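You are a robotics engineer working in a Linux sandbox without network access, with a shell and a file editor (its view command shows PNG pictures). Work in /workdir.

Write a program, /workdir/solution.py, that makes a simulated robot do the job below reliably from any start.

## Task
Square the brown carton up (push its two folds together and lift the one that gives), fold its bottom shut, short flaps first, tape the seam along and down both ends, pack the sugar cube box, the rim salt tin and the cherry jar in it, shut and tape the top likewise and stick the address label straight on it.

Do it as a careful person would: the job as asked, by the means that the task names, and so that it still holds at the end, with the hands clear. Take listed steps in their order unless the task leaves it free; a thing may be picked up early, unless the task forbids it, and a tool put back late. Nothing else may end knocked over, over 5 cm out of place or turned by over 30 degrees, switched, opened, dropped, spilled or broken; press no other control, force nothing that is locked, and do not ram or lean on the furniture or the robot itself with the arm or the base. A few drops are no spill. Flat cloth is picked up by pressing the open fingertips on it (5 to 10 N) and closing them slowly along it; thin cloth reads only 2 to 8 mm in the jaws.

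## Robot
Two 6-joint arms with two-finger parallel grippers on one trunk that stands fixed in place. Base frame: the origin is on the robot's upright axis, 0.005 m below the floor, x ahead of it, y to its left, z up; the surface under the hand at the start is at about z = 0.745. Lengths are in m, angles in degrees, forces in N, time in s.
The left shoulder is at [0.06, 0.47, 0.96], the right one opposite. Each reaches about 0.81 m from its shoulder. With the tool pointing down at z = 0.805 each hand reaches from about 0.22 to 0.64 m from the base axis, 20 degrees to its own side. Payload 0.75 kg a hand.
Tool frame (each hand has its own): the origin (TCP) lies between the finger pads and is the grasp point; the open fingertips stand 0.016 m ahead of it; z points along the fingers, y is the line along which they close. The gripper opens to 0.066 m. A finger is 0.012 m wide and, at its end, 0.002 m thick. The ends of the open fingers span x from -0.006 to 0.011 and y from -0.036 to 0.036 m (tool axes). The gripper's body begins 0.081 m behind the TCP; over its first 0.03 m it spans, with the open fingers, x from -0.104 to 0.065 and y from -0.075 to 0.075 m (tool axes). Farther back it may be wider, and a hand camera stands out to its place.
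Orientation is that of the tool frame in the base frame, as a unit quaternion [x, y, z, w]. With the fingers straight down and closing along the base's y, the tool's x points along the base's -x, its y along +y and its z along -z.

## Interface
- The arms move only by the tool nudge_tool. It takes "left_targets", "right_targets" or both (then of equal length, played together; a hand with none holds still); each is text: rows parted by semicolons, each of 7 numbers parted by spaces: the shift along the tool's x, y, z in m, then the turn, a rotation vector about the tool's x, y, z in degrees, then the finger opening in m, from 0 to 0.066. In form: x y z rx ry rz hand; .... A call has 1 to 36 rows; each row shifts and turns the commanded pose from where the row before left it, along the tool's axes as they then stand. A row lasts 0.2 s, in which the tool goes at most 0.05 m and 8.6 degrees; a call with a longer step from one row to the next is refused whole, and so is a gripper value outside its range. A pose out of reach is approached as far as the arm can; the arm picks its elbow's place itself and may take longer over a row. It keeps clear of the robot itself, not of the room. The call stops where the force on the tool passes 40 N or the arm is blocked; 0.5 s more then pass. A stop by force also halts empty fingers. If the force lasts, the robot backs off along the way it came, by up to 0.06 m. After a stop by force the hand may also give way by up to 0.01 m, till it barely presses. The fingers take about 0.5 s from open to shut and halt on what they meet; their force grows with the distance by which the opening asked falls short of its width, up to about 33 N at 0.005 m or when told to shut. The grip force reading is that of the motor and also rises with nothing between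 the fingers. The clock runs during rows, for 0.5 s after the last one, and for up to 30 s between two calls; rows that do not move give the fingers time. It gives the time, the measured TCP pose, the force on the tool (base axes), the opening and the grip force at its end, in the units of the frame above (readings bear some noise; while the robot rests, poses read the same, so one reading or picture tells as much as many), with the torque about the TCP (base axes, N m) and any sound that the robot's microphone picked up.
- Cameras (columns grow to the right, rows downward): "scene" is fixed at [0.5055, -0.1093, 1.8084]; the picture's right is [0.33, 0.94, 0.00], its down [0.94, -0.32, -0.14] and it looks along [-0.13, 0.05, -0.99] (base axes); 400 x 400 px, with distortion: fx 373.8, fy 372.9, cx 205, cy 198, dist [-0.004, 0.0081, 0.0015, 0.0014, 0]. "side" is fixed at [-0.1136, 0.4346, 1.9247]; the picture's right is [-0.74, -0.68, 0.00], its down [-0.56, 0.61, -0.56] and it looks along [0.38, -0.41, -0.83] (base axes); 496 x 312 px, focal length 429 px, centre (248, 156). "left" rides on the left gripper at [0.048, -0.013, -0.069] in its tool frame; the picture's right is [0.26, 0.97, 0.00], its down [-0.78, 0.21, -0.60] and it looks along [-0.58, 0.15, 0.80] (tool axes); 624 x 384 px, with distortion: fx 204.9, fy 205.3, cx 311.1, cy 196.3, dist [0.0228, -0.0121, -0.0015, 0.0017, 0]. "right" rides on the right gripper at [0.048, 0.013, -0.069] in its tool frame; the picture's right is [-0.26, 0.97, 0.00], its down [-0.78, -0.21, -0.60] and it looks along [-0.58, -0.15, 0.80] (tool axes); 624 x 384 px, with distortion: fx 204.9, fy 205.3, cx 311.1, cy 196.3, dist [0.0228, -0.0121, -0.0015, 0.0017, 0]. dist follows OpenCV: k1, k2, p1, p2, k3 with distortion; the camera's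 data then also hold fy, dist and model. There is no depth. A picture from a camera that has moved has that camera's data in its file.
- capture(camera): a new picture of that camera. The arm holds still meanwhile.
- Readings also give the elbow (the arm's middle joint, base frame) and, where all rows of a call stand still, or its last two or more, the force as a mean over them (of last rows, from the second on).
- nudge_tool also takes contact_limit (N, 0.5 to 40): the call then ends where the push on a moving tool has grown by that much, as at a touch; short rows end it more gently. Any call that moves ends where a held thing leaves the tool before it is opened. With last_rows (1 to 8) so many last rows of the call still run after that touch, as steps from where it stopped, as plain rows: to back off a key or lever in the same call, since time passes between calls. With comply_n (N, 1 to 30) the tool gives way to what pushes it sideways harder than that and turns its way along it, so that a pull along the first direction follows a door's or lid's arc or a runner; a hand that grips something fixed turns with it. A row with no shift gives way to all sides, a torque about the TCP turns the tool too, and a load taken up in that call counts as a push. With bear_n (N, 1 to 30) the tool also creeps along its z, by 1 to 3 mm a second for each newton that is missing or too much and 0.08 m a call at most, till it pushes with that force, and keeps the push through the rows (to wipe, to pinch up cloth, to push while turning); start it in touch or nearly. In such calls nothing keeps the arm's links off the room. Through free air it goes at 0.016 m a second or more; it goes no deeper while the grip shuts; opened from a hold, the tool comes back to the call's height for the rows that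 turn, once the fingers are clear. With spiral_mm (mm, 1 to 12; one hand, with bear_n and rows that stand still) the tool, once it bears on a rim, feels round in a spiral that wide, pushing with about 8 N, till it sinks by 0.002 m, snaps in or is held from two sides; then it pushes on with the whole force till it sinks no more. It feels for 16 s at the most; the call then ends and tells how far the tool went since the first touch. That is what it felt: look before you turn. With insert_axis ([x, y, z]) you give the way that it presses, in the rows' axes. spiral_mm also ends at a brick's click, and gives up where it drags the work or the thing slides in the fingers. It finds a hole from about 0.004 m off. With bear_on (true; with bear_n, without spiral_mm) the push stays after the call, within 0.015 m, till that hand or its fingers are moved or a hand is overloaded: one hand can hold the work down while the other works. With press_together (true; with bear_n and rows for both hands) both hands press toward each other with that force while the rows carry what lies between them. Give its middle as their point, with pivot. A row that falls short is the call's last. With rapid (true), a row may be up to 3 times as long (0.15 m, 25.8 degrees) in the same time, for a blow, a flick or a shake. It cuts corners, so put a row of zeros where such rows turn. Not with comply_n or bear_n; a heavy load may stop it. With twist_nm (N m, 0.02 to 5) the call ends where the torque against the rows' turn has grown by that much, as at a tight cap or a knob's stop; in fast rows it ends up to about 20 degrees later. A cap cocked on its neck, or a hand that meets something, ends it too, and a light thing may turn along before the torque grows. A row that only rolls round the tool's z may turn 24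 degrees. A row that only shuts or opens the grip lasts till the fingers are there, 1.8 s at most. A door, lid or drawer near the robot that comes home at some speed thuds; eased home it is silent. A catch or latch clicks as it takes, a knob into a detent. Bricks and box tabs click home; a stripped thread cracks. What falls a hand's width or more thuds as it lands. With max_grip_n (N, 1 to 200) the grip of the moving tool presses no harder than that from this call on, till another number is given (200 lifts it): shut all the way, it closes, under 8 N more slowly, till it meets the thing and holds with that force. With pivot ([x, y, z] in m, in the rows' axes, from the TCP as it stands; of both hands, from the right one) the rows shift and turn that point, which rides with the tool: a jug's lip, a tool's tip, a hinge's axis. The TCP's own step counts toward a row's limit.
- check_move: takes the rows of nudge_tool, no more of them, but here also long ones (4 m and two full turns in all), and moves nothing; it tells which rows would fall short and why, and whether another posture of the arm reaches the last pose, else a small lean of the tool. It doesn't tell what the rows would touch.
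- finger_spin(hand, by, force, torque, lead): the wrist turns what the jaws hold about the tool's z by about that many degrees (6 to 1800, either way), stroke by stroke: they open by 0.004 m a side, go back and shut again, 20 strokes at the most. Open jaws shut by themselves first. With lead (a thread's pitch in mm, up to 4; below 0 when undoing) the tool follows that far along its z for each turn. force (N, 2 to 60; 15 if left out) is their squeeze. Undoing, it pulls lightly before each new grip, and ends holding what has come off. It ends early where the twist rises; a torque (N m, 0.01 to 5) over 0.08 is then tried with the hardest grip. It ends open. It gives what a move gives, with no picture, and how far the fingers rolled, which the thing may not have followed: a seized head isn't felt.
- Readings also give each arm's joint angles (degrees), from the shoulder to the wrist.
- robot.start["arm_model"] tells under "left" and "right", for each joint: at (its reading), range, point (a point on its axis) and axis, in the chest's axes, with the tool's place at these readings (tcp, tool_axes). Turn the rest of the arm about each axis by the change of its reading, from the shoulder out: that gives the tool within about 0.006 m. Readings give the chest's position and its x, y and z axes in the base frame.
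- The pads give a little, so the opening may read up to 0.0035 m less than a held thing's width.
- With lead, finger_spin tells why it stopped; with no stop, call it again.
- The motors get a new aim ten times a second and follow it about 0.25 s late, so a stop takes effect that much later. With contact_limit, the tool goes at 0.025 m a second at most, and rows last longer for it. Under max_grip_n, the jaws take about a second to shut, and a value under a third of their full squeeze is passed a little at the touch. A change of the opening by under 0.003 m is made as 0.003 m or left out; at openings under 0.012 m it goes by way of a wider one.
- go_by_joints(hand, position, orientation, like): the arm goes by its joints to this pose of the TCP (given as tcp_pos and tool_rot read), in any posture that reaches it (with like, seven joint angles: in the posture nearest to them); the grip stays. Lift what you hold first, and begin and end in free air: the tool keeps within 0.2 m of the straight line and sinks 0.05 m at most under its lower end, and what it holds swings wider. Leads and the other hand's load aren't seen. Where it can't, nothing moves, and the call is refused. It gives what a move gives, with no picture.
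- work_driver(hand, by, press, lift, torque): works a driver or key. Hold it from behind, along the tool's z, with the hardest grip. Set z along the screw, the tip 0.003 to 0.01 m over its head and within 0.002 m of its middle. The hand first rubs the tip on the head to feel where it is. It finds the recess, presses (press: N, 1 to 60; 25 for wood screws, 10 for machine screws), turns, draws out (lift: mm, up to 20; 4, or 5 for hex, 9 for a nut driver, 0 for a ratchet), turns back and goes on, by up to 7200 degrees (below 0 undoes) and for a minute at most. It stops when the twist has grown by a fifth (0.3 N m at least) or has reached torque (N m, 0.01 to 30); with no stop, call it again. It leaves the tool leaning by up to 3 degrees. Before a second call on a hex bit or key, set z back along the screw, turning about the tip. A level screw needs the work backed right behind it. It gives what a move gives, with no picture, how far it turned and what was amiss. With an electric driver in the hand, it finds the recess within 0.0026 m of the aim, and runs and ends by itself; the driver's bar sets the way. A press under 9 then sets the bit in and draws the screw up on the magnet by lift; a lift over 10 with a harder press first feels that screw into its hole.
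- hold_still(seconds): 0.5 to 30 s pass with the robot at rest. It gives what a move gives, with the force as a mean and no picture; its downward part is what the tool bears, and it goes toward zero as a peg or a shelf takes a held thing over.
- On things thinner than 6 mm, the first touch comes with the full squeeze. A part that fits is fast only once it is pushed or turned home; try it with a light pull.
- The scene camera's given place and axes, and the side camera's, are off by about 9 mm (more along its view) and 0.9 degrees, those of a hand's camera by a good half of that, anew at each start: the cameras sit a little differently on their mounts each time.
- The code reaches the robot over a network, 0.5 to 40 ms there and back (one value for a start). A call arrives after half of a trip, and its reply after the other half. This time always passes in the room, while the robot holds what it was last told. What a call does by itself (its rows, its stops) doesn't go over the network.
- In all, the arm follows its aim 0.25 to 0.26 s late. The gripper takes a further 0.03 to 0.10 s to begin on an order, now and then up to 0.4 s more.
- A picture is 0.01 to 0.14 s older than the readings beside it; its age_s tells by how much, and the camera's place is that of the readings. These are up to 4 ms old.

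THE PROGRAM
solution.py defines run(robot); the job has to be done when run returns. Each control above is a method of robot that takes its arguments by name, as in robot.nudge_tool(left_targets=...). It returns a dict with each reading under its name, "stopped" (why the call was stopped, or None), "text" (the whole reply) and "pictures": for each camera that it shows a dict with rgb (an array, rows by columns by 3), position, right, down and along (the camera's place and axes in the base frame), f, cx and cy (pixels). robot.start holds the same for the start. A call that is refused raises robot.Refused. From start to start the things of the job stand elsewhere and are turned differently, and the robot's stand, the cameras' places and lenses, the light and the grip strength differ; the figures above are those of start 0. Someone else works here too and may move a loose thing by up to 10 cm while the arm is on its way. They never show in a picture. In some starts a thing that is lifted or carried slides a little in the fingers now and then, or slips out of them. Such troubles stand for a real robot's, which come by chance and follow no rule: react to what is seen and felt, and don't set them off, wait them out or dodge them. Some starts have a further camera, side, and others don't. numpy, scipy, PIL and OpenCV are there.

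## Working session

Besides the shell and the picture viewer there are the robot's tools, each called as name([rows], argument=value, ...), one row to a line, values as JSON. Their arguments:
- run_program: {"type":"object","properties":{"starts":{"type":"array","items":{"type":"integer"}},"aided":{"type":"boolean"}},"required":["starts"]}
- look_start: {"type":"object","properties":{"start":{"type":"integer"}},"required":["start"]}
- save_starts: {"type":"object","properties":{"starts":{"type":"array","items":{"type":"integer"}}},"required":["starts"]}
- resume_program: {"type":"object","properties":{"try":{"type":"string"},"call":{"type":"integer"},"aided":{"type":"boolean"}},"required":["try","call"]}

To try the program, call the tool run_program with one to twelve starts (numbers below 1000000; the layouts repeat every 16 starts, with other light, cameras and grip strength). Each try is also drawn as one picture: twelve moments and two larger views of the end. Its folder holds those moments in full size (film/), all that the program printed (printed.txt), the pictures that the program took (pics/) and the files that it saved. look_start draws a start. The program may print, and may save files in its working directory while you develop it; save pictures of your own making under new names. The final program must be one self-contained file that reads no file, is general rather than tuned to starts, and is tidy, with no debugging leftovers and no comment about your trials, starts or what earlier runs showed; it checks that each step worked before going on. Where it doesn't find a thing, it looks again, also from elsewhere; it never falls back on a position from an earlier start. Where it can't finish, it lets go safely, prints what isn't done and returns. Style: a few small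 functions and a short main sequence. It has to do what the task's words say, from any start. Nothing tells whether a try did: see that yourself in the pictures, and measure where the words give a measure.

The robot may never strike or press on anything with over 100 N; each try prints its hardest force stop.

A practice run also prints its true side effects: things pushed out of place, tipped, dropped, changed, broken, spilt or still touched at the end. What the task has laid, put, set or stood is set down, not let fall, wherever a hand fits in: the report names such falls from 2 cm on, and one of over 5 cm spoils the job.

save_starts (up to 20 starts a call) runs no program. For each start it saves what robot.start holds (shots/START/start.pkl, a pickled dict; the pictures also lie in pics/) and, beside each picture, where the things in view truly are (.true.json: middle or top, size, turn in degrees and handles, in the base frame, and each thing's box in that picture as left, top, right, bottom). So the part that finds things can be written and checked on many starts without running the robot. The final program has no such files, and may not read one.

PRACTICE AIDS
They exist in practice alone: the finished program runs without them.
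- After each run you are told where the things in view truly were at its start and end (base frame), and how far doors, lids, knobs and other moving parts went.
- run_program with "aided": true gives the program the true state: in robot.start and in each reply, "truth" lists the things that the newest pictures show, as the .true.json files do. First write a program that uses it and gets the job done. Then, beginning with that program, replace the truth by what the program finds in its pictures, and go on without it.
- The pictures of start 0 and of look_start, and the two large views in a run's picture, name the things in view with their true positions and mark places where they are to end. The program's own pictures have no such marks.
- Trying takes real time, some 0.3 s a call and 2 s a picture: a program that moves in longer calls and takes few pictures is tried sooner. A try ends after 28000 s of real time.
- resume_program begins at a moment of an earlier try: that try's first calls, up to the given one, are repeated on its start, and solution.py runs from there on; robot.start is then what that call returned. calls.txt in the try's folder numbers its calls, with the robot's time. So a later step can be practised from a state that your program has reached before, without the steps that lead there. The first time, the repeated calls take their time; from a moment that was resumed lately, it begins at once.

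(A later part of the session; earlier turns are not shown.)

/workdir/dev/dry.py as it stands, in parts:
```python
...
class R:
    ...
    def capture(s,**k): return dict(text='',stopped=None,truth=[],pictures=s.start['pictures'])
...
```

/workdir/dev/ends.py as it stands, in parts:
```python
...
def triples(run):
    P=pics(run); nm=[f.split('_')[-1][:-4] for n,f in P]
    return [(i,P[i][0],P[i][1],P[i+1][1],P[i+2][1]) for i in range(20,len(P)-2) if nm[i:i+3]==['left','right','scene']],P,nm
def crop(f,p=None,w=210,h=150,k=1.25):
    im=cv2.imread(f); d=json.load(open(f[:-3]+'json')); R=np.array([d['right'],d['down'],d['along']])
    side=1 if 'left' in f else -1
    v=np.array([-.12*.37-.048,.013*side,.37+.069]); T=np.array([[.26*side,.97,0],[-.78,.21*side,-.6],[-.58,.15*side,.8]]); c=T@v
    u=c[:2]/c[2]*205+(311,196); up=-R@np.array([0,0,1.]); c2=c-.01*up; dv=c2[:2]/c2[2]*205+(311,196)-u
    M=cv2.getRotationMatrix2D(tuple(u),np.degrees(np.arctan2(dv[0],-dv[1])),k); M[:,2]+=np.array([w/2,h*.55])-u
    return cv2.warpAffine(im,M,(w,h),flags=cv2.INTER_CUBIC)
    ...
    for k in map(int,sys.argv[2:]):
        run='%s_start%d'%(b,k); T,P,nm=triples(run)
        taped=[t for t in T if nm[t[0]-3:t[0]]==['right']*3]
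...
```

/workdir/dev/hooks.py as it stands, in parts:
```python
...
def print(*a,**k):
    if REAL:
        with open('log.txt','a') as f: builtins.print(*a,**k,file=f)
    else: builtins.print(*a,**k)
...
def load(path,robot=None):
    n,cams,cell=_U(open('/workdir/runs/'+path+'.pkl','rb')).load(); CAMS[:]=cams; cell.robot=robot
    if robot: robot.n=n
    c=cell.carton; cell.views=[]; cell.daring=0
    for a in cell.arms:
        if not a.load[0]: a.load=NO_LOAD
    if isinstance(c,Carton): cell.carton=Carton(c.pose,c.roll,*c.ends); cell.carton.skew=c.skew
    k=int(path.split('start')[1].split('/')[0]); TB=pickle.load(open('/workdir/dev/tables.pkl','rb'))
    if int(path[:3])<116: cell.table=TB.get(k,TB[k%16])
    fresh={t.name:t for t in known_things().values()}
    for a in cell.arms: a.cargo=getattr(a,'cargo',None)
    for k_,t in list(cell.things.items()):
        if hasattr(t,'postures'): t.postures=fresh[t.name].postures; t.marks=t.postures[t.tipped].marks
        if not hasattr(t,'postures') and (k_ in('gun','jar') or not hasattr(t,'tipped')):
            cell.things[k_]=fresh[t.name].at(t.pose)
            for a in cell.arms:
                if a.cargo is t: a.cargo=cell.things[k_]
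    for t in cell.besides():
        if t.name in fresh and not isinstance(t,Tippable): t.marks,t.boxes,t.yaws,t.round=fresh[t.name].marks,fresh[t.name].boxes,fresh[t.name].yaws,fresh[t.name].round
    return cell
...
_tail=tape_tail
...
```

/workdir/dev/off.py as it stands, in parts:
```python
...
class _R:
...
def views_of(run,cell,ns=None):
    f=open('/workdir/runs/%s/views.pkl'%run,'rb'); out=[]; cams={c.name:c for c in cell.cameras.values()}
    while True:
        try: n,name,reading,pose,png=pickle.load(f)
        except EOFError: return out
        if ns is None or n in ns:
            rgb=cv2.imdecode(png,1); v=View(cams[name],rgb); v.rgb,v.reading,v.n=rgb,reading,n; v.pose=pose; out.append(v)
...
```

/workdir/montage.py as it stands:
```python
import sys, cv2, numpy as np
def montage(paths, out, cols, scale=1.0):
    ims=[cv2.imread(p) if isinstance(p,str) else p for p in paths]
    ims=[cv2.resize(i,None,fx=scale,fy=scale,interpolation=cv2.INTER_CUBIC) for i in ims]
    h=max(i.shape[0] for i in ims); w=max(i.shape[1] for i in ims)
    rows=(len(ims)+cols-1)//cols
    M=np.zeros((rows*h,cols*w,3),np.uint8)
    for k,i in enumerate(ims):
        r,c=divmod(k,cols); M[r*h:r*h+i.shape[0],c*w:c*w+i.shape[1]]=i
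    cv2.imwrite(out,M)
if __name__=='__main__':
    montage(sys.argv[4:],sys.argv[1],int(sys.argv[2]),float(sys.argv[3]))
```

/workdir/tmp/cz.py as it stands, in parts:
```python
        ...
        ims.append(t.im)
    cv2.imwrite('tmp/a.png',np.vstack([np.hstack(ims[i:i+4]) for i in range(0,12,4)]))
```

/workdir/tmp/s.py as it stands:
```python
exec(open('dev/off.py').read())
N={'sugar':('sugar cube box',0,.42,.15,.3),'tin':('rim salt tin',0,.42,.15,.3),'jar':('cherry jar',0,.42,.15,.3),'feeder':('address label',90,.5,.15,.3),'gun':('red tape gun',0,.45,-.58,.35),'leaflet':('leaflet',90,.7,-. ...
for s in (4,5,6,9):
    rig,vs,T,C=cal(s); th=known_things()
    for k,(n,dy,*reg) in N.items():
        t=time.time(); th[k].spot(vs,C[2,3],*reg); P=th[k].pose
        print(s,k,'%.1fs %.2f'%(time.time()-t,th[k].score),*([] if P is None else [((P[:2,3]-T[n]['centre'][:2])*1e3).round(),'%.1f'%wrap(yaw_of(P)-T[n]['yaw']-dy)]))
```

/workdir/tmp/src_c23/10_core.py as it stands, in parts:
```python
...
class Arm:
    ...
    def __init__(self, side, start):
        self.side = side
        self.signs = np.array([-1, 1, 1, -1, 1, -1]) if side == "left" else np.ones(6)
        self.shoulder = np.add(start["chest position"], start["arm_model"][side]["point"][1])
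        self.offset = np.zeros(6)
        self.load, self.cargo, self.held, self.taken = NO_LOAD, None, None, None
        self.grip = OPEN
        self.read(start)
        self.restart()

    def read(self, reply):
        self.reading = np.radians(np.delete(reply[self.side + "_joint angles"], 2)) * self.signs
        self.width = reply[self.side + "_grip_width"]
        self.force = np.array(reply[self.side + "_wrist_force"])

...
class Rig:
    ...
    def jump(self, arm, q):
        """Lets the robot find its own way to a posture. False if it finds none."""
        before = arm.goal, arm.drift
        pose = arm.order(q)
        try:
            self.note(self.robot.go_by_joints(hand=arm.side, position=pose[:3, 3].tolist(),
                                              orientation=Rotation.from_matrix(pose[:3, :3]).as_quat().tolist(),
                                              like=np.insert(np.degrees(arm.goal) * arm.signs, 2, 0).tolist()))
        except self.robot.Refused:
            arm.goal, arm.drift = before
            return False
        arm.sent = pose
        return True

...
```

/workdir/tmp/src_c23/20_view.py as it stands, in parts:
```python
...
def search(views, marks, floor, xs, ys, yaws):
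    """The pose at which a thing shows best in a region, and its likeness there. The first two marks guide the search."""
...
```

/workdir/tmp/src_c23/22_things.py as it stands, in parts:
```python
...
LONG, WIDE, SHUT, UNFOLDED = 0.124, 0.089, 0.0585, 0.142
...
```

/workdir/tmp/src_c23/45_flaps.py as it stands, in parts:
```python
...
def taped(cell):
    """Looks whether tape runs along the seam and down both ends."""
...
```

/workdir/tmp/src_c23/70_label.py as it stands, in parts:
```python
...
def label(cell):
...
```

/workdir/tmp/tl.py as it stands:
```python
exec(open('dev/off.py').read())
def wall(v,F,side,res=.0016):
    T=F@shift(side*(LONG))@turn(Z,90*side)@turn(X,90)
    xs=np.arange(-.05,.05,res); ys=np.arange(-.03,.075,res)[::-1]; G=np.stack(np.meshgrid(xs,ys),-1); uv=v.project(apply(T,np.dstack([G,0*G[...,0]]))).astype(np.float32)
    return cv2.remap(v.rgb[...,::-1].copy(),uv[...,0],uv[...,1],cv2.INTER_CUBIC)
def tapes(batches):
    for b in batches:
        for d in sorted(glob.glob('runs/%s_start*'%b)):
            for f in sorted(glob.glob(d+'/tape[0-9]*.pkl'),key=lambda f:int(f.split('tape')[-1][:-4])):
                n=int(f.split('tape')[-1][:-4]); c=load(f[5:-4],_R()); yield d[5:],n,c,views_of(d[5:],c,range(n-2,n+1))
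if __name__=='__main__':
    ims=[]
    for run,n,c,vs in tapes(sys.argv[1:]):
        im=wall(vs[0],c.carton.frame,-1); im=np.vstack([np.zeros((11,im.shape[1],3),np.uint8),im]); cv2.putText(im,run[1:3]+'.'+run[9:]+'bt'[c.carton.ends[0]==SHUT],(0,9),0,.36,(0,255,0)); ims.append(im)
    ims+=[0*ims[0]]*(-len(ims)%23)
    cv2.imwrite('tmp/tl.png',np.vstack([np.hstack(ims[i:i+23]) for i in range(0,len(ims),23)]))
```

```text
truly, parts that move: brown carton left bottom flap turns from 90 (shut) to 0 (open) degrees: 0 at the start, 0 to 109.2 on the way, 89.7 at the end; brown carton front bottom flap turns from 90 (shut) to 0 (open) degrees: 0 at the start, -0.3 to 90.3 on the way, 90 at the end; brown carton left wall turns from 90 (shut) to 0 (open) degrees: 2 at the start, 2 to 135 on the way, 91.8 at the end; brown carton back bottom flap turns from 90 (shut) to 0 (open) degrees: 0 at the start, -0.6 to 90.3 on the way, 90 at the end; brown carton back wall turns from 90 (shut) to 0 (open) degrees: 178 at the start, 45 to 178 on the way, 88.2 at the end; brown carton right bottom flap turns from 90 (shut) to 0 (open) degrees: -0 at the start, -0 to 106.8 on the way, 89.7 at the end; brown carton left top flap turns from 90 (shut) to 0 (open) degrees: 0 at the start, 0 to 107.6 on the way, 89.9 at the end; brown carton front top flap turns from 90 (shut) to 0 (open) degrees: 0 at the start, -1.1 to 90.3 on the way, 90.2 at the end

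start 341: the program ran to its end; ended at 1554 s after 837 calls; force stops 2, the hardest at 40 N; side effects: none; picture: runs/164_start341/film.png
truly, at the start (base frame, m): brown carton middle [0.485, -0.222, 0.736], turned -89.0 degrees; sugar cube box middle [0.289, -0.013, 0.751], turned -69.0 degrees; brown carton inside top [0.436, -0.223, 0.822], turned -89.0 degrees; rim salt tin middle [0.437, 0.182, 0.751], turned 88.0 degrees; cherry jar middle [0.337, 0.171, 0.764], turned -63.0 degrees; address label middle [0.566, 0.072, 0.809], turned -69.0 degrees; brown carton left bottom flap middle [0.389, -0.189, 0.743], turned to 0.0 degrees (shut 90.0, open 0.0); brown carton front bottom flap middle [0.386, -0.224, 0.736], turned to 0.0 degrees (shut 90.0, open 0.0); brown carton left wall middle [0.484, -0.187, 0.743], turned to 2.0 degrees (shut 90.0, open 0.0); brown carton back bottom flap middle [0.39, -0.394, 0.746], turned to 0.0 degrees (shut 90.0, open 0.0); label feeder middle [0.59, 0.082, 0.771], turned -69.0 degrees; brown carton right bottom flap middle [0.395, -0.429, 0.739], turned to -0.0 degrees (shut 90.0, open 0.0); brown carton back wall middle [0.489, -0.392, 0.746], turned to 178.0 degrees (shut 90.0, open 0.0); brown carton left top flap middle [0.579, -0.185, 0.743], turned to 0.0 degrees (shut 90.0, open 0.0); brown carton right wall middle [0.49, -0.427, 0.739], turned to 2.0 degrees (shut 90.0, open 0.0); brown carton front top flap middle [0.584, -0.22, 0.736], turned to 0.0 degrees (shut 90.0, open 0.0)
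truly, at the end (base frame, m): brown carton middle [0.462, -0.152, 0.791], turned -55.0 degrees; sugar cube box middle [0.391, -0.204, 0.758], turned -55.0 degrees; brown carton inside top [0.391, -0.203, 0.742], turned -55.0 degrees; rim salt tin middle [0.342, -0.135, 0.758], turned 33.0 degrees; cherry jar middle [0.434, -0.269, 0.771], turned 67.0 degrees; address label middle [0.418, -0.166, 0.849], turned -144.0 degrees; leaflet middle [0.766, -0.254, 0.867], turned -86.0 degrees; brown carton right top flap middle [0.436, -0.264, 0.843], turned to 89.9 degrees (shut 90.0, open 0.0); brown carton right wall middle [0.459, -0.3, 0.791], turned to 91.8 degrees (shut 90.0, open 0.0); brown carton front top flap middle [0.426, -0.177, 0.847], turned to 90.1 degrees (shut 90.0, open 0.0)
truly, parts that move: brown carton left bottom flap turns from 90 (shut) to 0 (open) degrees: 0 at the start, 0 to 108.7 on the way, 89.7 at the end; brown carton front bottom flap turns from 90 (shut) to 0 (open) degrees: 0 at the start, -0.2 to 90.3 on the way, 90 at the end; brown carton left wall turns from 90 (shut) to 0 (open) degrees: 2 at the start, 2 to 135 on the way, 91.8 at the end; brown carton back bottom flap turns from 90 (shut) to 0 (open) degrees: 0 at the start, -0.1 to 90.3 on the way, 90 at the end; brown carton right bottom flap turns from 90 (shut) to 0 (open) degrees: -0 at the start, -0 to 104.6 on the way, 89.7 at the end; brown carton back wall turns from 90 (shut) to 0 (open) degrees: 178 at the start, 45 to 178 on the way, 88.2 at the end; brown carton left top flap turns from 90 (shut) to 0 (open) degrees: 0 at the start, 0 to 104 on the way, 89.9 at the end; brown carton right wall turns from 90 (shut) to 0 (open) degrees: 2 at the start, 2 to 135 on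 the way, 91.8 at the end

start 342: the program ran to its end; ended at 1571 s after 795 calls; force stops 0; side effects: none; picture: runs/164_start342/film.png
truly, at the start (base frame, m): brown carton middle [0.332, -0.089, 0.745], turned -99.0 degrees; sugar cube box middle [0.272, 0.153, 0.76], turned -134.0 degrees; brown carton inside top [0.283, -0.082, 0.832], turned -99.0 degrees; rim salt tin middle [0.368, 0.335, 0.76], turned 2.0 degrees; cherry jar middle [0.362, 0.087, 0.773], turned 25.0 degrees; address label middle [0.496, 0.126, 0.818], turned -114.0 degrees; brown carton left wall middle [0.338, -0.055, 0.752], turned to 2.0 degrees (shut 90.0, open 0.0); brown carton left top flap middle [0.431, -0.069, 0.752], turned to 0.0 degrees (shut 90.0, open 0.0); brown carton front top flap middle [0.43, -0.105, 0.745], turned to 0.0 degrees (shut 90.0, open 0.0); brown carton left bottom flap middle [0.244, -0.04, 0.752], turned to 0.0 degrees (shut 90.0, open 0.0); brown carton front bottom flap middle [0.235, -0.074, 0.745], turned to 0.0 degrees (shut 90.0, open 0.0); brown carton back wall middle [0.306, -0.257, 0.755], turned to 178.0 degrees (shut 90.0, open 0.0); brown carton back top flap middle [0.404, -0.272, 0.755], turned to 0.0 degrees (shut 90.0, open 0.0); brown carton back bottom flap middle [0.208, -0.242, 0.755], turned to 0.0 degrees (shut 90.0, open 0.0); label feeder middle [0.519, 0.116, 0.781], turned -114.0 degrees; leaflet middle [0.622, -0.214, 0.876], turned -96.0 degrees
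truly, at the end (base frame, m): brown carton middle [0.416, -0.132, 0.801], turned -55.0 degrees; sugar cube box middle [0.349, -0.184, 0.767], turned 124.0 degrees; brown carton inside top [0.345, -0.181, 0.751], turned -55.0 degrees; rim salt tin middle [0.302, -0.118, 0.767], turned -53.0 degrees; cherry jar middle [0.397, -0.254, 0.781], turned -89.0 degrees; address label middle [0.37, -0.149, 0.858], turned -144.0 degrees; brown carton right top flap middle [0.39, -0.243, 0.852], turned to 90.0 degrees (shut 90.0, open 0.0); red tape gun middle [0.306, -0.586, 0.772], turned 20.0 degrees; brown carton back top flap middle [0.306, -0.202, 0.856], turned to 90.1 degrees (shut 90.0, open 0.0); brown carton right wall middle [0.413, -0.279, 0.801], turned to 91.8 degrees (shut 90.0, open 0.0); brown carton back wall middle [0.271, -0.226, 0.801], turned to 88.2 degrees (shut 90.0, open 0.0)
truly, parts that move: brown carton left wall turns from 90 (shut) to 0 (open) degrees: 2 at the start, 2 to 135 on the way, 91.8 at the end; brown carton left top flap turns from 90 (shut) to 0 (open) degrees: 0 at the start, 0 to 109.5 on the way, 90 at the end; brown carton front top flap turns from 90 (shut) to 0 (open) degrees: 0 at the start, -0.2 to 90.3 on the way, 90.2 at the end; brown carton left bottom flap turns from 90 (shut) to 0 (open) degrees: 0 at the start, 0 to 107.9 on the way, 89.7 at the end; brown carton front bottom flap turns from 90 (shut) to 0 (open) degrees: 0 at the start, 0 to 90.3 on the way, 90 at the end; brown carton back wall turns from 90 (shut) to 0 (open) degrees: 178 at the start, 45 to 178 on the way, 88.2 at the end; brown carton back top flap turns from 90 (shut) to 0 (open) degrees: 0 at the start, -0.3 to 90.3 on the way, 90.1 at the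 end; brown carton back bottom flap turns from 90 (shut) to 0 (open) degrees: 0 at the start, -0.1 to 90.3 on the way, 90 at the end

start 343: the program ran to its end; ended at 1626 s after 818 calls; force stops 0; side effects: none; picture: runs/164_start343/film.png
truly, at the start (base frame, m): brown carton middle [0.26, -0.151, 0.743], turned -95.0 degrees; sugar cube box middle [0.337, 0.034, 0.758], turned 32.0 degrees; brown carton inside top [0.211, -0.146, 0.83], turned -95.0 degrees; rim salt tin middle [0.329, 0.149, 0.758], turned 19.0 degrees; cherry jar middle [0.441, -0.05, 0.771], turned -137.0 degrees; address label middle [0.537, 0.08, 0.816], turned -132.0 degrees; label feeder middle [0.556, 0.062, 0.779], turned -132.0 degrees; brown carton left top flap middle [0.358, -0.125, 0.75], turned to 0.0 degrees (shut 90.0, open 0.0); brown carton left wall middle [0.264, -0.116, 0.75], turned to 2.0 degrees (shut 90.0, open 0.0); brown carton front top flap middle [0.359, -0.16, 0.743], turned to 0.0 degrees (shut 90.0, open 0.0); brown carton left bottom flap middle [0.169, -0.107, 0.75], turned to 0.0 degrees (shut 90.0, open 0.0); brown carton back top flap middle [0.343, -0.329, 0.753], turned to 0.0 degrees (shut 90.0, open 0.0); brown carton back wall middle [0.244, -0.32, 0.753], turned to 178.0 degrees (shut 90.0, open 0.0); brown carton front bottom flap middle [0.162, -0.142, 0.743], turned to 0.0 degrees (shut 90.0, open 0.0); brown carton back bottom flap middle [0.146, -0.311, 0.753], turned to 0.0 degrees (shut 90.0, open 0.0)
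truly, at the end (base frame, m): brown carton middle [0.462, -0.155, 0.799], turned -55.0 degrees; sugar cube box middle [0.39, -0.204, 0.765], turned -55.0 degrees; rim salt tin middle [0.34, -0.135, 0.766], turned 113.0 degrees; cherry jar middle [0.435, -0.272, 0.779], turned 16.0 degrees; address label middle [0.415, -0.172, 0.856], turned -144.0 degrees; brown carton right top flap middle [0.436, -0.266, 0.85], turned to 90.0 degrees (shut 90.0, open 0.0); brown carton back top flap middle [0.352, -0.226, 0.854], turned to 90.1 degrees (shut 90.0, open 0.0); brown carton right wall middle [0.46, -0.302, 0.799], turned to 91.7 degrees (shut 90.0, open 0.0); brown carton back wall middle [0.317, -0.25, 0.799], turned to 88.3 degrees (shut 90.0, open 0.0); brown carton front top flap middle [0.427, -0.18, 0.854], turned to 90.3 degrees (shut 90.0, open 0.0)
truly, parts that move: brown carton left top flap turns from 90 (shut) to 0 (open) degrees: 0 at the start, 0 to 109.5 on the way, 90 at the end; brown carton left wall turns from 90 (shut) to 0 (open) degrees: 2 at the start, 2 to 135 on the way, 91.7 at the end; brown carton front top flap turns from 90 (shut) to 0 (open) degrees: 0 at the start, -0.4 to 90.3 on the way, 90.3 at the end; brown carton left bottom flap turns from 90 (shut) to 0 (open) degrees: 0 at the start, 0 to 108.9 on the way, 89.7 at the end; brown carton back top flap turns from 90 (shut) to 0 (open) degrees: 0 at the start, -0.3 to 90.3 on the way, 90.1 at the end; brown carton back wall turns from 90 (shut) to 0 (open) degrees: 178 at the start, 45 to 178 on the way, 88.3 at the end; brown carton front bottom flap turns from 90 (shut) to 0 (open) degrees: 0 at the start, -0.1 to 90.3 on the way, 90 at the end; brown carton back bottom flap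 turns from 90 (shut) to 0 (open) degrees: 0 at the start, 0 to 90.3 on the way, 90 at the end

start 344: the program ran to its end; ended at 1431 s after 747 calls; force stops 0; side effects: none; picture: runs/164_start344/film.png
truly, at the start (base frame, m): brown carton middle [0.444, -0.218, 0.741], turned -76.0 degrees; sugar cube box middle [0.275, 0.048, 0.756], turned 111.0 degrees; brown carton inside top [0.396, -0.23, 0.828], turned -76.0 degrees; rim salt tin middle [0.368, 0.016, 0.756], turned 179.0 degrees; cherry jar middle [0.333, 0.168, 0.769], turned -142.0 degrees; address label middle [0.481, 0.074, 0.814], turned -76.0 degrees; brown carton left bottom flap middle [0.344, -0.207, 0.748], turned to 0.0 degrees (shut 90.0, open 0.0); brown carton left wall middle [0.436, -0.184, 0.748], turned to 2.0 degrees (shut 90.0, open 0.0); brown carton front bottom flap middle [0.348, -0.242, 0.741], turned to 0.0 degrees (shut 90.0, open 0.0); brown carton left top flap middle [0.528, -0.161, 0.748], turned to 0.0 degrees (shut 90.0, open 0.0); brown carton front top flap middle [0.54, -0.195, 0.741], turned to 0.0 degrees (shut 90.0, open 0.0); brown carton back bottom flap middle [0.389, -0.407, 0.751], turned to 0.0 degrees (shut 90.0, open 0.0); brown carton back wall middle [0.485, -0.383, 0.751], turned to 178.0 degrees (shut 90.0, open 0.0); brown carton right bottom flap middle [0.401, -0.44, 0.744], turned to -0.0 degrees (shut 90.0, open 0.0); brown carton back top flap middle [0.581, -0.36, 0.751], turned to 0.0 degrees (shut 90.0, open 0.0); label feeder middle [0.506, 0.08, 0.777], turned -76.0 degrees
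truly, at the end (base frame, m): brown carton middle [0.461, -0.153, 0.797], turned -54.0 degrees; sugar cube box middle [0.394, -0.204, 0.763], turned -54.0 degrees; brown carton inside top [0.391, -0.205, 0.747], turned -54.0 degrees; rim salt tin middle [0.345, -0.134, 0.763], turned -29.0 degrees; cherry jar middle [0.443, -0.275, 0.776], turned 104.0 degrees; address label middle [0.415, -0.169, 0.854], turned -142.0 degrees; brown carton back top flap middle [0.353, -0.226, 0.852], turned to 90.1 degrees (shut 90.0, open 0.0); brown carton front top flap middle [0.426, -0.179, 0.852], turned to 90.1 degrees (shut 90.0, open 0.0); brown carton back wall middle [0.318, -0.252, 0.797], turned to 88.1 degrees (shut 90.0, open 0.0)
truly, parts that move: brown carton left bottom flap turns from 90 (shut) to 0 (open) degrees: 0 at the start, 0 to 109.8 on the way, 89.7 at the end; brown carton left wall turns from 90 (shut) to 0 (open) degrees: 2 at the start, 2 to 135 on the way, 91.9 at the end; brown carton front bottom flap turns from 90 (shut) to 0 (open) degrees: 0 at the start, -0.1 to 90.3 on the way, 90 at the end; brown carton left top flap turns from 90 (shut) to 0 (open) degrees: 0 at the start, 0 to 110.8 on the way, 89.9 at the end; brown carton front top flap turns from 90 (shut) to 0 (open) degrees: 0 at the start, -0.1 to 90.3 on the way, 90.1 at the end; brown carton back bottom flap turns from 90 (shut) to 0 (open) degrees: 0 at the start, -0.3 to 90.3 on the way, 90 at the end; brown carton back wall turns from 90 (shut) to 0 (open) degrees: 178 at the start, 45 to 178 on the way, 88.1 at the end; brown carton right bottom flap turns from 90 (shut) to 0 (open) degrees: -0 at the start, -0 to 109.4 on the way, 89.7 at the end

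start 345: the program ran to its end; ended at 1633 s after 804 calls; force stops 0; side effects: none; picture: runs/164_start345/film.png
truly, at the start (base frame, m): brown carton middle [0.25, -0.17, 0.739], turned -92.0 degrees; sugar cube box middle [0.351, 0.035, 0.754], turned -36.0 degrees; brown carton inside top [0.201, -0.169, 0.825], turned -92.0 degrees; rim salt tin middle [0.323, 0.247, 0.754], turned 69.0 degrees; cherry jar middle [0.349, 0.159, 0.767], turned 46.0 degrees; address label middle [0.489, 0.055, 0.812], turned -91.0 degrees; label feeder middle [0.515, 0.055, 0.774], turned -91.0 degrees; brown carton left top flap middle [0.346, -0.138, 0.746], turned to 0.0 degrees (shut 90.0, open 0.0); brown carton front top flap middle [0.349, -0.173, 0.739], turned to 0.0 degrees (shut 90.0, open 0.0); brown carton left wall middle [0.251, -0.135, 0.746], turned to 2.0 degrees (shut 90.0, open 0.0); brown carton back top flap middle [0.344, -0.343, 0.749], turned to 0.0 degrees (shut 90.0, open 0.0); brown carton back wall middle [0.246, -0.34, 0.749], turned to 178.0 degrees (shut 90.0, open 0.0); brown carton right top flap middle [0.34, -0.378, 0.742], turned to -0.0 degrees (shut 90.0, open 0.0); brown carton right wall middle [0.245, -0.375, 0.742], turned to 2.0 degrees (shut 90.0, open 0.0); brown carton left bottom flap middle [0.156, -0.133, 0.746], turned to 0.0 degrees (shut 90.0, open 0.0); leaflet middle [0.689, -0.253, 0.87], turned -96.0 degrees
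truly, at the end (base frame, m): brown carton middle [0.458, -0.156, 0.794], turned -55.0 degrees; sugar cube box middle [0.392, -0.213, 0.76], turned -56.0 degrees; brown carton inside top [0.388, -0.206, 0.745], turned -55.0 degrees; rim salt tin middle [0.342, -0.139, 0.761], turned 44.0 degrees; cherry jar middle [0.435, -0.277, 0.774], turned -70.0 degrees; address label middle [0.413, -0.17, 0.852], turned -144.0 degrees; brown carton right top flap middle [0.433, -0.267, 0.846], turned to 90.0 degrees (shut 90.0, open 0.0); brown carton back top flap middle [0.349, -0.227, 0.85], turned to 90.1 degrees (shut 90.0, open 0.0); brown carton back wall middle [0.314, -0.252, 0.794], turned to 88.3 degrees (shut 90.0, open 0.0); red tape gun middle [0.321, -0.631, 0.766], turned -12.0 degrees; brown carton right wall middle [0.456, -0.303, 0.794], turned to 91.7 degrees (shut 90.0, open 0.0); brown carton front top flap middle [0.423, -0.181, 0.85], turned to 90.3 degrees (shut 90.0, open 0.0)
truly, parts that move: brown carton left top flap turns from 90 (shut) to 0 (open) degrees: 0 at the start, 0 to 109.8 on the way, 90 at the end; brown carton front top flap turns from 90 (shut) to 0 (open) degrees: 0 at the start, -0.3 to 90.3 on the way, 90.3 at the end; brown carton left wall turns from 90 (shut) to 0 (open) degrees: 2 at the start, 2 to 135 on the way, 91.7 at the end; brown carton back top flap turns from 90 (shut) to 0 (open) degrees: 0 at the start, -0.1 to 90.3 on the way, 90.1 at the end; brown carton back wall turns from 90 (shut) to 0 (open) degrees: 178 at the start, 45 to 178 on the way, 88.3 at the end; brown carton right top flap turns from 90 (shut) to 0 (open) degrees: -0 at the start, -0 to 105.8 on the way, 90 at the end; brown carton right wall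 turns from 90 (shut) to 0 (open) degrees: 2 at the start, 2 to 135 on the way, 91.7 at the end; brown carton left bottom flap turns from 90 (shut) to 0 (open) degrees: 0 at the start, 0 to 106.6 on the way, 89.7 at the end
```

```bash
cd /workdir && cat runs/164_start*/printed.txt | wc -c; python3 dev/ends.py 164 $(seq 334 345); cat > dev/inside.py <<'E'
import sys; sys.path.insert(0,'/workdir/dev')
from ends import *
b=sys.argv[1]; ims=[]
for k in map(int,sys.argv[2:]):
    run='%s_start%d'%(b,k); T,P,nm=triples(run)
    C=[l.split() for l in open('/workdir/runs/%s/calls.txt'%run) if l[:1].isdigit()]
    print(k,'stops',[(c[0],c[1]) for c,d in zip(C[2:],C[3:]) if c[-1]==d[-1]=='go_by_joints'],''.join(n[0] for n in nm[22:]).replace('lrs','|'))
    t=T[-3]; im=crop(t[2],w=200,h=200,k=1.2); cv2.putText(im,'%d #%d'%(k,t[1]),(2,12),0,.4,(0,255,0)); ims.append(im)
    t=T[-5]; d=json.load(open(t[4][:-3]+'json')); c=np.array([d['right'],d['down'],d['along']])@(np.array([.39,-.18,.8])-d['position']); u=c[:2]/c[2]*d['f']+(d['cx'],d['cy']); s=200/(.42*d['f']/c[2])
    ims.append(cv2.warpAffine(cv2.imread(t[4]),np.array([[s,0,100-s*u[0]],[0,s,100-s*u[1]]]),(200,200),flags=cv2.INTER_CUBIC))
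ims+=[0*ims[0]]*(-len(ims)%8)
cv2.imwrite('/workdir/tmp/inside.png',np.vstack([np.hstack(ims[i:i+8]) for i in range(0,len(ims),8)]))
E
python3 dev/inside.py 164 $(seq 334 345)
```

```text
0
334 stops [] |||||||rsrrrrrr|r||lr|lr|lr|||rsrrrrr|rl|rsrr
335 stops [('386', '758.5'), ('404', '792.0'), ('413', '802.6')] |r||||||rsrrrrr|r||lrlsrlslr|r|lrrsrlsr|||rsrrrrr|rl|rsrr
336 stops [('282', '551.1'), ('470', '931.3'), ('500', '983.0')] |rrl||llsrlsl||||rsrrrrrr|r||lr|r||rrrlsrr||||rsrrrrr|rl|rsrr
337 stops [] ||||||rsrrrrrr|rr||lr|lr|llsrlslr|||rsrrrrr|r|l|rsrr
338 stops [] ||||||rsrrrrr|r||lr|lr|lr|||rsrrrrr|rl|rs
339 stops [('380', '787.2'), ('419', '852.2')] ||||||rsrrrrrr|r||lrlsrlslrlsrlslrlsrlslr||r|lr||||rsrrrrr|rl|rsrr
340 stops [('371', '758.3')] |||r||||rsrrrrr|r||lr|lr|lr|||rsrrrrr|rl|rsrr
341 stops [] ||||||||rsrrrrr|r||llsrlsr|lr|rrsrlslr|||rsrrrrr|rl|rsrr
342 stops [] |||l||||rsrrrrrr|r||lr|lr|r|||rsrrrrr|r|l|rsrr
343 stops [] |ll||||||rsrrrrrr|rll||lr|r|lr|||rsrrrrr|rl|rsrr
344 stops [('306', '599.7'), ('396', '761.4')] |||||||rsrrrrr|r||lrrlsrlslr|r|r|||rsrrrrr|rl|rs
345 stops [] |||||||rsrrrrrr|r||||r|lr|r||||rsrrrrr|rl|rsrr
```

View /workdir/tmp/ends.png

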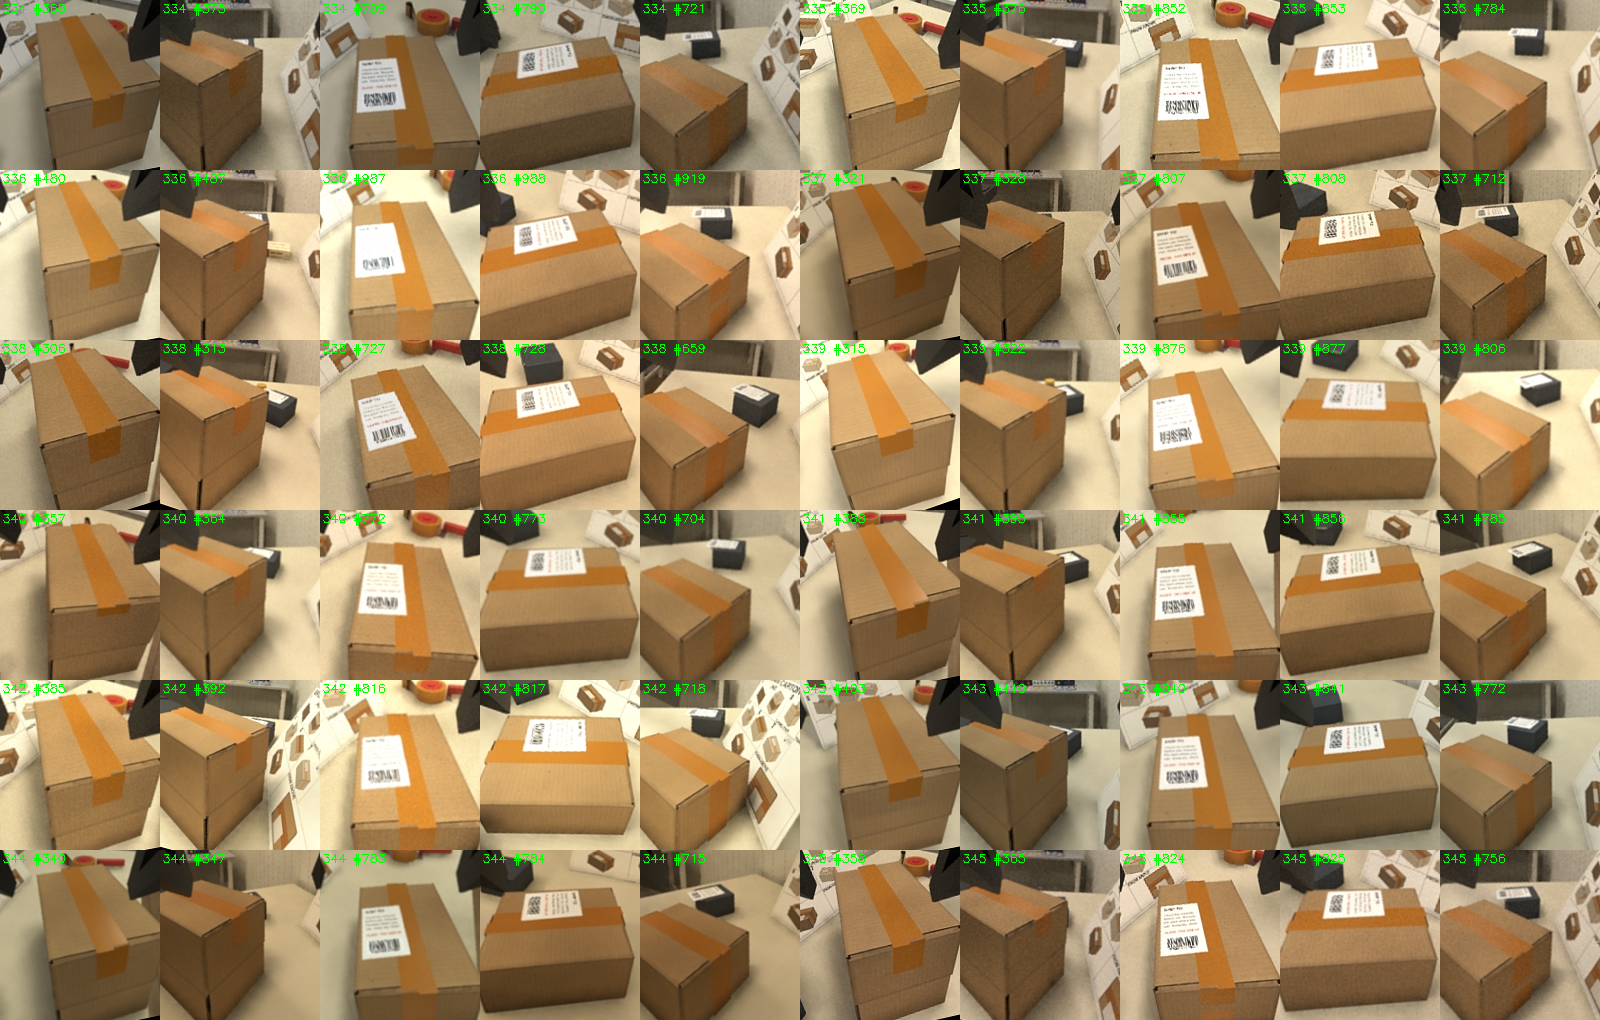

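View /workdir/tmp/inside.png

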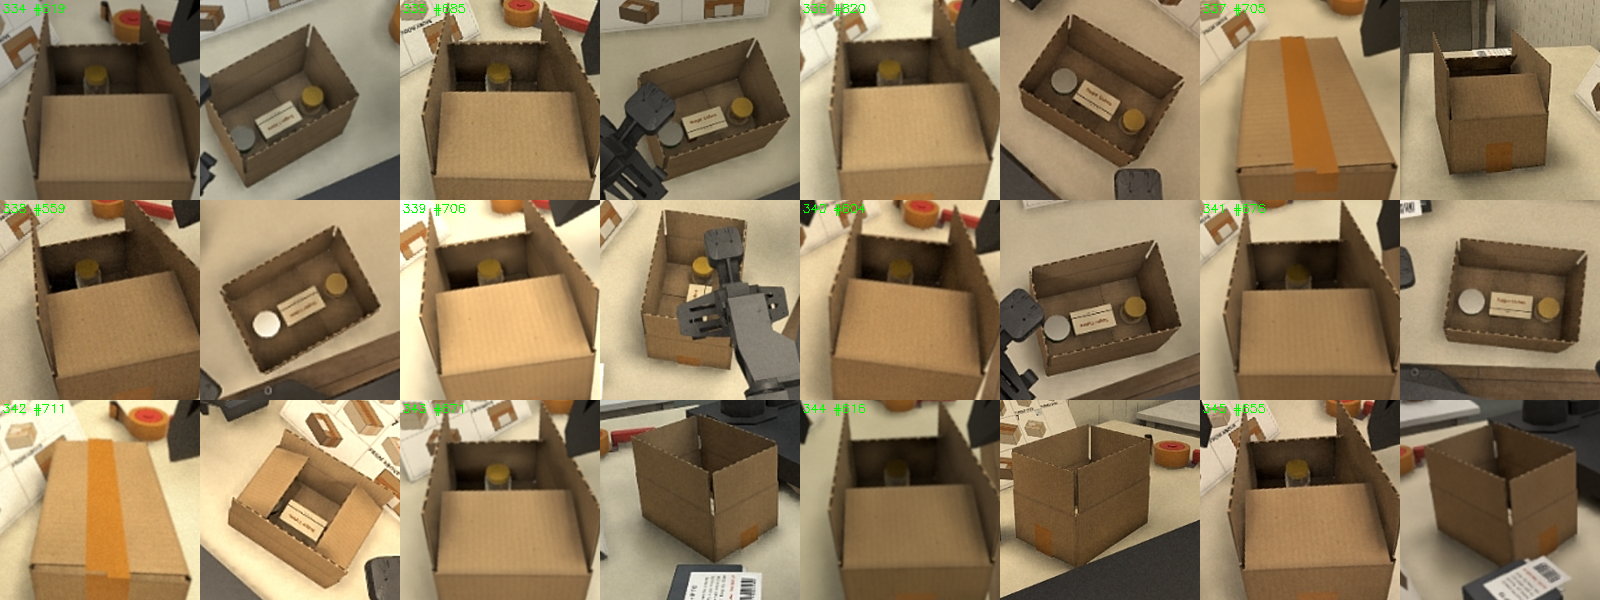

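```bash
cd /workdir && python3 dev/inside.py 158 322 323 324 325 326 327 328 329 331 332 333 | sed 's/stops.*\]//'; python3 - <<'E'
import sys; sys.path.insert(0,'/workdir/dev')
from ends import *
def lab(im,f): cv2.putText(im,os.path.basename(f)[:-4],(2,12),0,.45,(0,255,0)); return im
T,P,nm=triples('164_start340'); i=[n for n,f in P].index(357)
a=[lab(crop(P[j][1],w=260,h=260,k=1.4),P[j][1]) for j in (i,i+4,i+7)]
a+=[lab(crop(T[-4][2],w=260,h=260,k=1.4),T[-4][2]),lab(crop(T[-2][2],w=260,h=260,k=1.4),T[-2][2])]
T,P,nm=triples('164_start339'); s=''.join(n[0] for n in nm); i=s.index('lrlsrlslrls'); print([n for n,f in P[i:i+24]])
b=[lab(cv2.resize(cv2.imread(P[j][1])[0:330,147:477],(260,260)),P[j][1]) for j in (i,i+7,i+14,i+21,i+22)]
cv2.imwrite('tmp/a.png',np.vstack([np.hstack(a),np.hstack(b)]))
E
awk '$1>=352 && $1<=412{printf "%s:%.1f%s ",$1,$2-t,substr($4,1,1)} {t=$2}' runs/164_start339/calls.txt
```

```text
322  ||||||rsrrrrr|r||lr|r|lrrlsrlsr|||rsrrrrr|rl|rs
323  ||||||rsrrrrrr|r||lr||rrsrlslr|lr||||rsrrrrr|rl|rsrr
324  |||r||||rsrrrrr|r|rls||r|lr|r|||rsrrrrr|rl|rsrr
325  ||||||rsrrrrr|r||r|lrrlsrlsr|lr|||rsrrrrr|rl|rs
326  |||l||||rsrrrrrr|r||lr|lr|r|||rsrrrrrrsrs|rl|rsrr
327  |lr|||||||rsrrrrrr|r||||rls||r|r|r|||rsrrrrr|rl|rsrr
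328  |||||||rsrrrrr|r||lrrsrlslr|r|r|||rsrrrrr|rl|rs
329  |||||||rsrrrrrr|r||lrrlsrlslr|lr|r|||rsrrrrr|rl|rsrr
331  |||||||rsrrrrrr|r||lr|lr|lr|||rsrrrrr|rl|rsrr
332  |||||||rsrrrrrr|r||lr|lr|r|||rsrrrrr|r|l|rsrr
333  |||r||||rsrrrrr|r||lr|lr|lr|||rsrrrrr|rl|rsrr
[385, 404, 405, 406, 413, 414, 415, 422, 444, 445, 446, 453, 454, 455, 462, 484, 485, 486, 493, 494, 495, 502, 523, 540]
352:0.9n 353:4.3n 354:2.7n 355:1.7n 356:1.0h 357:0.1c 358:0.0c 359:0.0c 360:2.0n 361:0.7n 362:3.1n 363:2.1n 364:1.2n 365:1.1h 366:0.0c 367:0.0c 368:0.0c 369:11.5n 370:2.5n 371:1.3n 372:2.6n 373:2.6n 374:1.0h 375:0.0c 376:3.3n 377:1.0n 378:2.1n 379:2.2n 380:0.8g 381:0.7g 382:1.1n 383:1.5n 384:0.7n 385:1.0n 386:1.1n 387:1.6n 388:2.6n 389:1.4n 390:0.7n 391:0.9n 392:4.7n 393:2.5n 394:1.8n 395:1.0h 396:0.0c 397:0.0c 398:0.0c 399:2.0n 400:0.7n 401:4.0n 402:2.5n 403:1.1n 404:1.0h 405:0.0c 406:0.0c 407:0.1c 408:11.0n 409:2.5n 410:1.3n 411:2.5n 412:2.6n 
```

View /workdir/tmp/a.png

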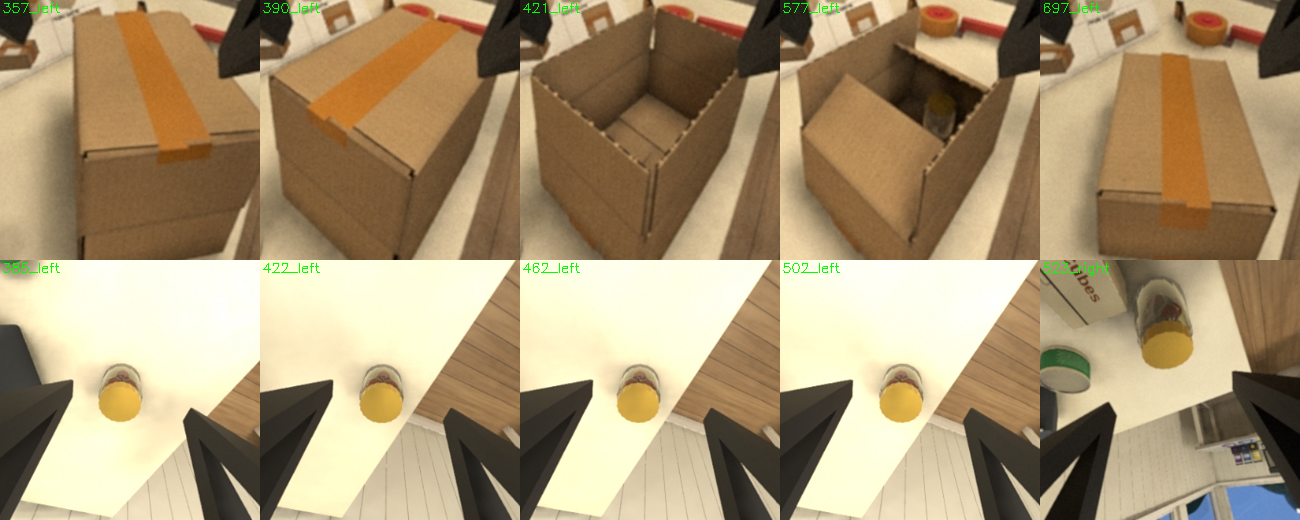

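```bash
cd /workdir && for r in "413 422" "451 462" "488 500"; do set -- $r; awk -v a=$1 -v b=$2 '$1>=a && $1<=b{printf "%s:%.1f%s ",$1,$2-t,substr($4,1,1)} {t=$2}' runs/164_start339/calls.txt; echo; done
cat > dev/tails.py <<'E'
import sys; sys.path.insert(0,'/workdir/dev')
from ends import *
def tail(f):
    im=crop(f,w=300,h=330,k=1.4).astype(float); t=cv2.GaussianBlur(np.log(im[...,2]+4)-np.log(im[...,0]+4),(0,0),1.2)
    card=np.median(t[130:230,90:220]); m=t>card+.5*(np.percentile(t[130:230,120:200],90)-card); L,n=ndimage.label(m); k=np.bincount(L[130:230,120:200][m[130:230,120:200]]).argmax()
    ys,xs=np.nonzero(L==k); y=ys.max(); x=int(xs[ys>y-8].mean()); im=np.pad(im,((60,60),(60,60),(0,0)))
    return im[y+60-52:y+60+23,x+60-45:x+60+45].astype(np.uint8).copy()
rows=[]
for b in sys.argv[1:]:
    row=[]
    for d in sorted(glob.glob('/workdir/runs/%s_start*'%b)):
        run=os.path.basename(d); T,P,nm=triples(run); taped=[t for t in T if nm[t[0]-3:t[0]]==['right']*3 and nm[t[0]+3]=='right' and nm[t[0]-5]=='right']
        im=tail(taped[0][2]) if taped else np.zeros((75,90,3),np.uint8); cv2.putText(im,run[9:],(2,72),0,.4,(0,255,0)); row.append(im)
    rows.append(np.hstack(row+[0*row[0]]*(12-len(row))))
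cv2.imwrite('/workdir/tmp/a.png',np.vstack(rows))
E
python3 dev/tails.py 158 164; python3 tmp/tl.py 152 >/dev/null; python3 -c "
import cv2,numpy as np
a,b=cv2.imread('tmp/a.png'),cv2.imread('tmp/tl.png'); w=max(a.shape[1],b.shape[1]); cv2.imwrite('tmp/a.png',np.vstack([np.pad(i,((0,0),(0,w-i.shape[1]),(0,0))) for i in(a,b)]))"
```

```text
413:1.0h 414:0.0c 415:3.3n 416:1.0n 417:2.1n 418:2.2n 419:0.8g 420:0.7g 421:1.1n 422:1.5n 
451:2.5n 452:1.0h 453:0.0c 454:3.4n 455:0.9n 456:2.1n 457:2.3n 458:1.0n 459:5.3n 460:2.3n 461:1.1n 462:1.9n 
488:1.0h 489:0.0c 490:0.0c 491:0.1c 492:10.6n 493:4.3n 494:5.5n 495:2.7n 496:1.4n 497:0.9n 498:0.9n 499:0.9n 500:1.0n 
```

View /workdir/tmp/a.png

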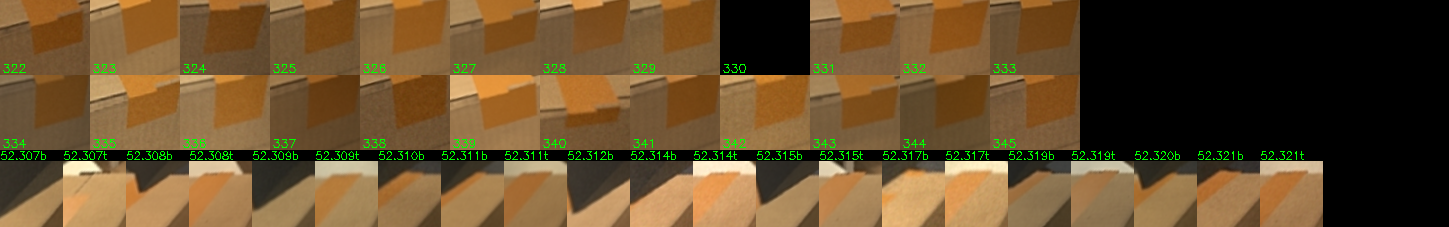

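```bash
cd /workdir && cat > solution.py <<'E'
import numpy as np
from scipy.spatial.transform import Rotation
np.set_printoptions(precision=1,suppress=True)
def run(robot):
    s=robot.start; print([l for l in s['text'].split('\n') if not l.startswith(('right','chest'))])
    R=Rotation.from_quat(s['left_tool_rot']).as_matrix(); p=np.array(s['left_tcp_pos']); print(R[:,2]*100)
    for cam in('left','scene'):
        for t in robot.capture(camera=cam)['truth']:
            if 'jar' in t['name']: print(cam,t['centre'],'centre',(np.array(t['centre'])-p)@R*1e3)
E
cat > tmp/tt.py <<'E'
exec(open('dev/off.py').read())
import re
def length(v,c,e):
    zs=np.arange(.046,-.02,-.002); p=np.array([_tail(v,c,e,z) for z in zs]); low=np.nonzero(p<.5*p[0])[0]
    return '%2d(%.1f)'%((SHUT-zs[low[0]]-.001)*1e3 if len(low) else 99,_tail(v,c,e,.028)/p[0])
if __name__=='__main__':
  for d in sorted(sum((glob.glob('runs/%s_start*'%b) for b in sys.argv[1:]),[])):
    L=open(d+'/log.txt').read().split('\n'); out=[]
    for i,l in enumerate(L):
        if 'plan face_far_end' in l:
            n=int(re.search(r'#(\d+) LOC',L[i-1]).group(1)); c=load(d[5:]+'/loc%d'%n,_R()); far=views_of(d[5:],c,range(n+1,n+12))[0]
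            near=views_of(d[5:],c,range(n-2,n+1))[0]
            out.append(length(near,c.carton,-1)+' '+length(far,c.carton,1))
    if len(out)<3: print(d[5:],' | '.join(out))
E
python3 tmp/tt.py 152 157
```

```text
152_start307 61(0.9) 61(0.9) | 99(1.0) 99(0.9)
152_start308 59(1.0) 61(0.9) | 99(0.9) 99(0.9)
152_start309 59(1.0) 59(0.9) | 99(0.8) 99(0.9)
152_start311 41(0.9) 59(1.0) | 45(0.9) 99(0.9)
152_start312 63(0.9) 61(1.0)
152_start314 33(0.7) 59(0.8) | 35(0.8) 99(0.9)
152_start315 41(0.9) 59(1.0) | 61(0.8) 99(1.0)
152_start317 41(0.9) 59(1.0) | 43(0.9) 99(0.8)
152_start319 57(0.9) 55(1.0) | 99(0.9) 99(1.0)
152_start320 61(0.9) 63(1.0)
152_start321 61(0.9) 59(0.9) | 99(0.8) 99(0.9)
157_start310 45(0.9) 99(0.9)
```

save_starts(starts=[340,335])

```text
shots/340: start.pkl, pics/000_scene.true.json, pics/000_right.true.json, pics/000_left.true.json, pics/000_side.true.json
shots/335: start.pkl, pics/000_scene.true.json, pics/000_right.true.json, pics/000_left.true.json, pics/000_side.true.json
```

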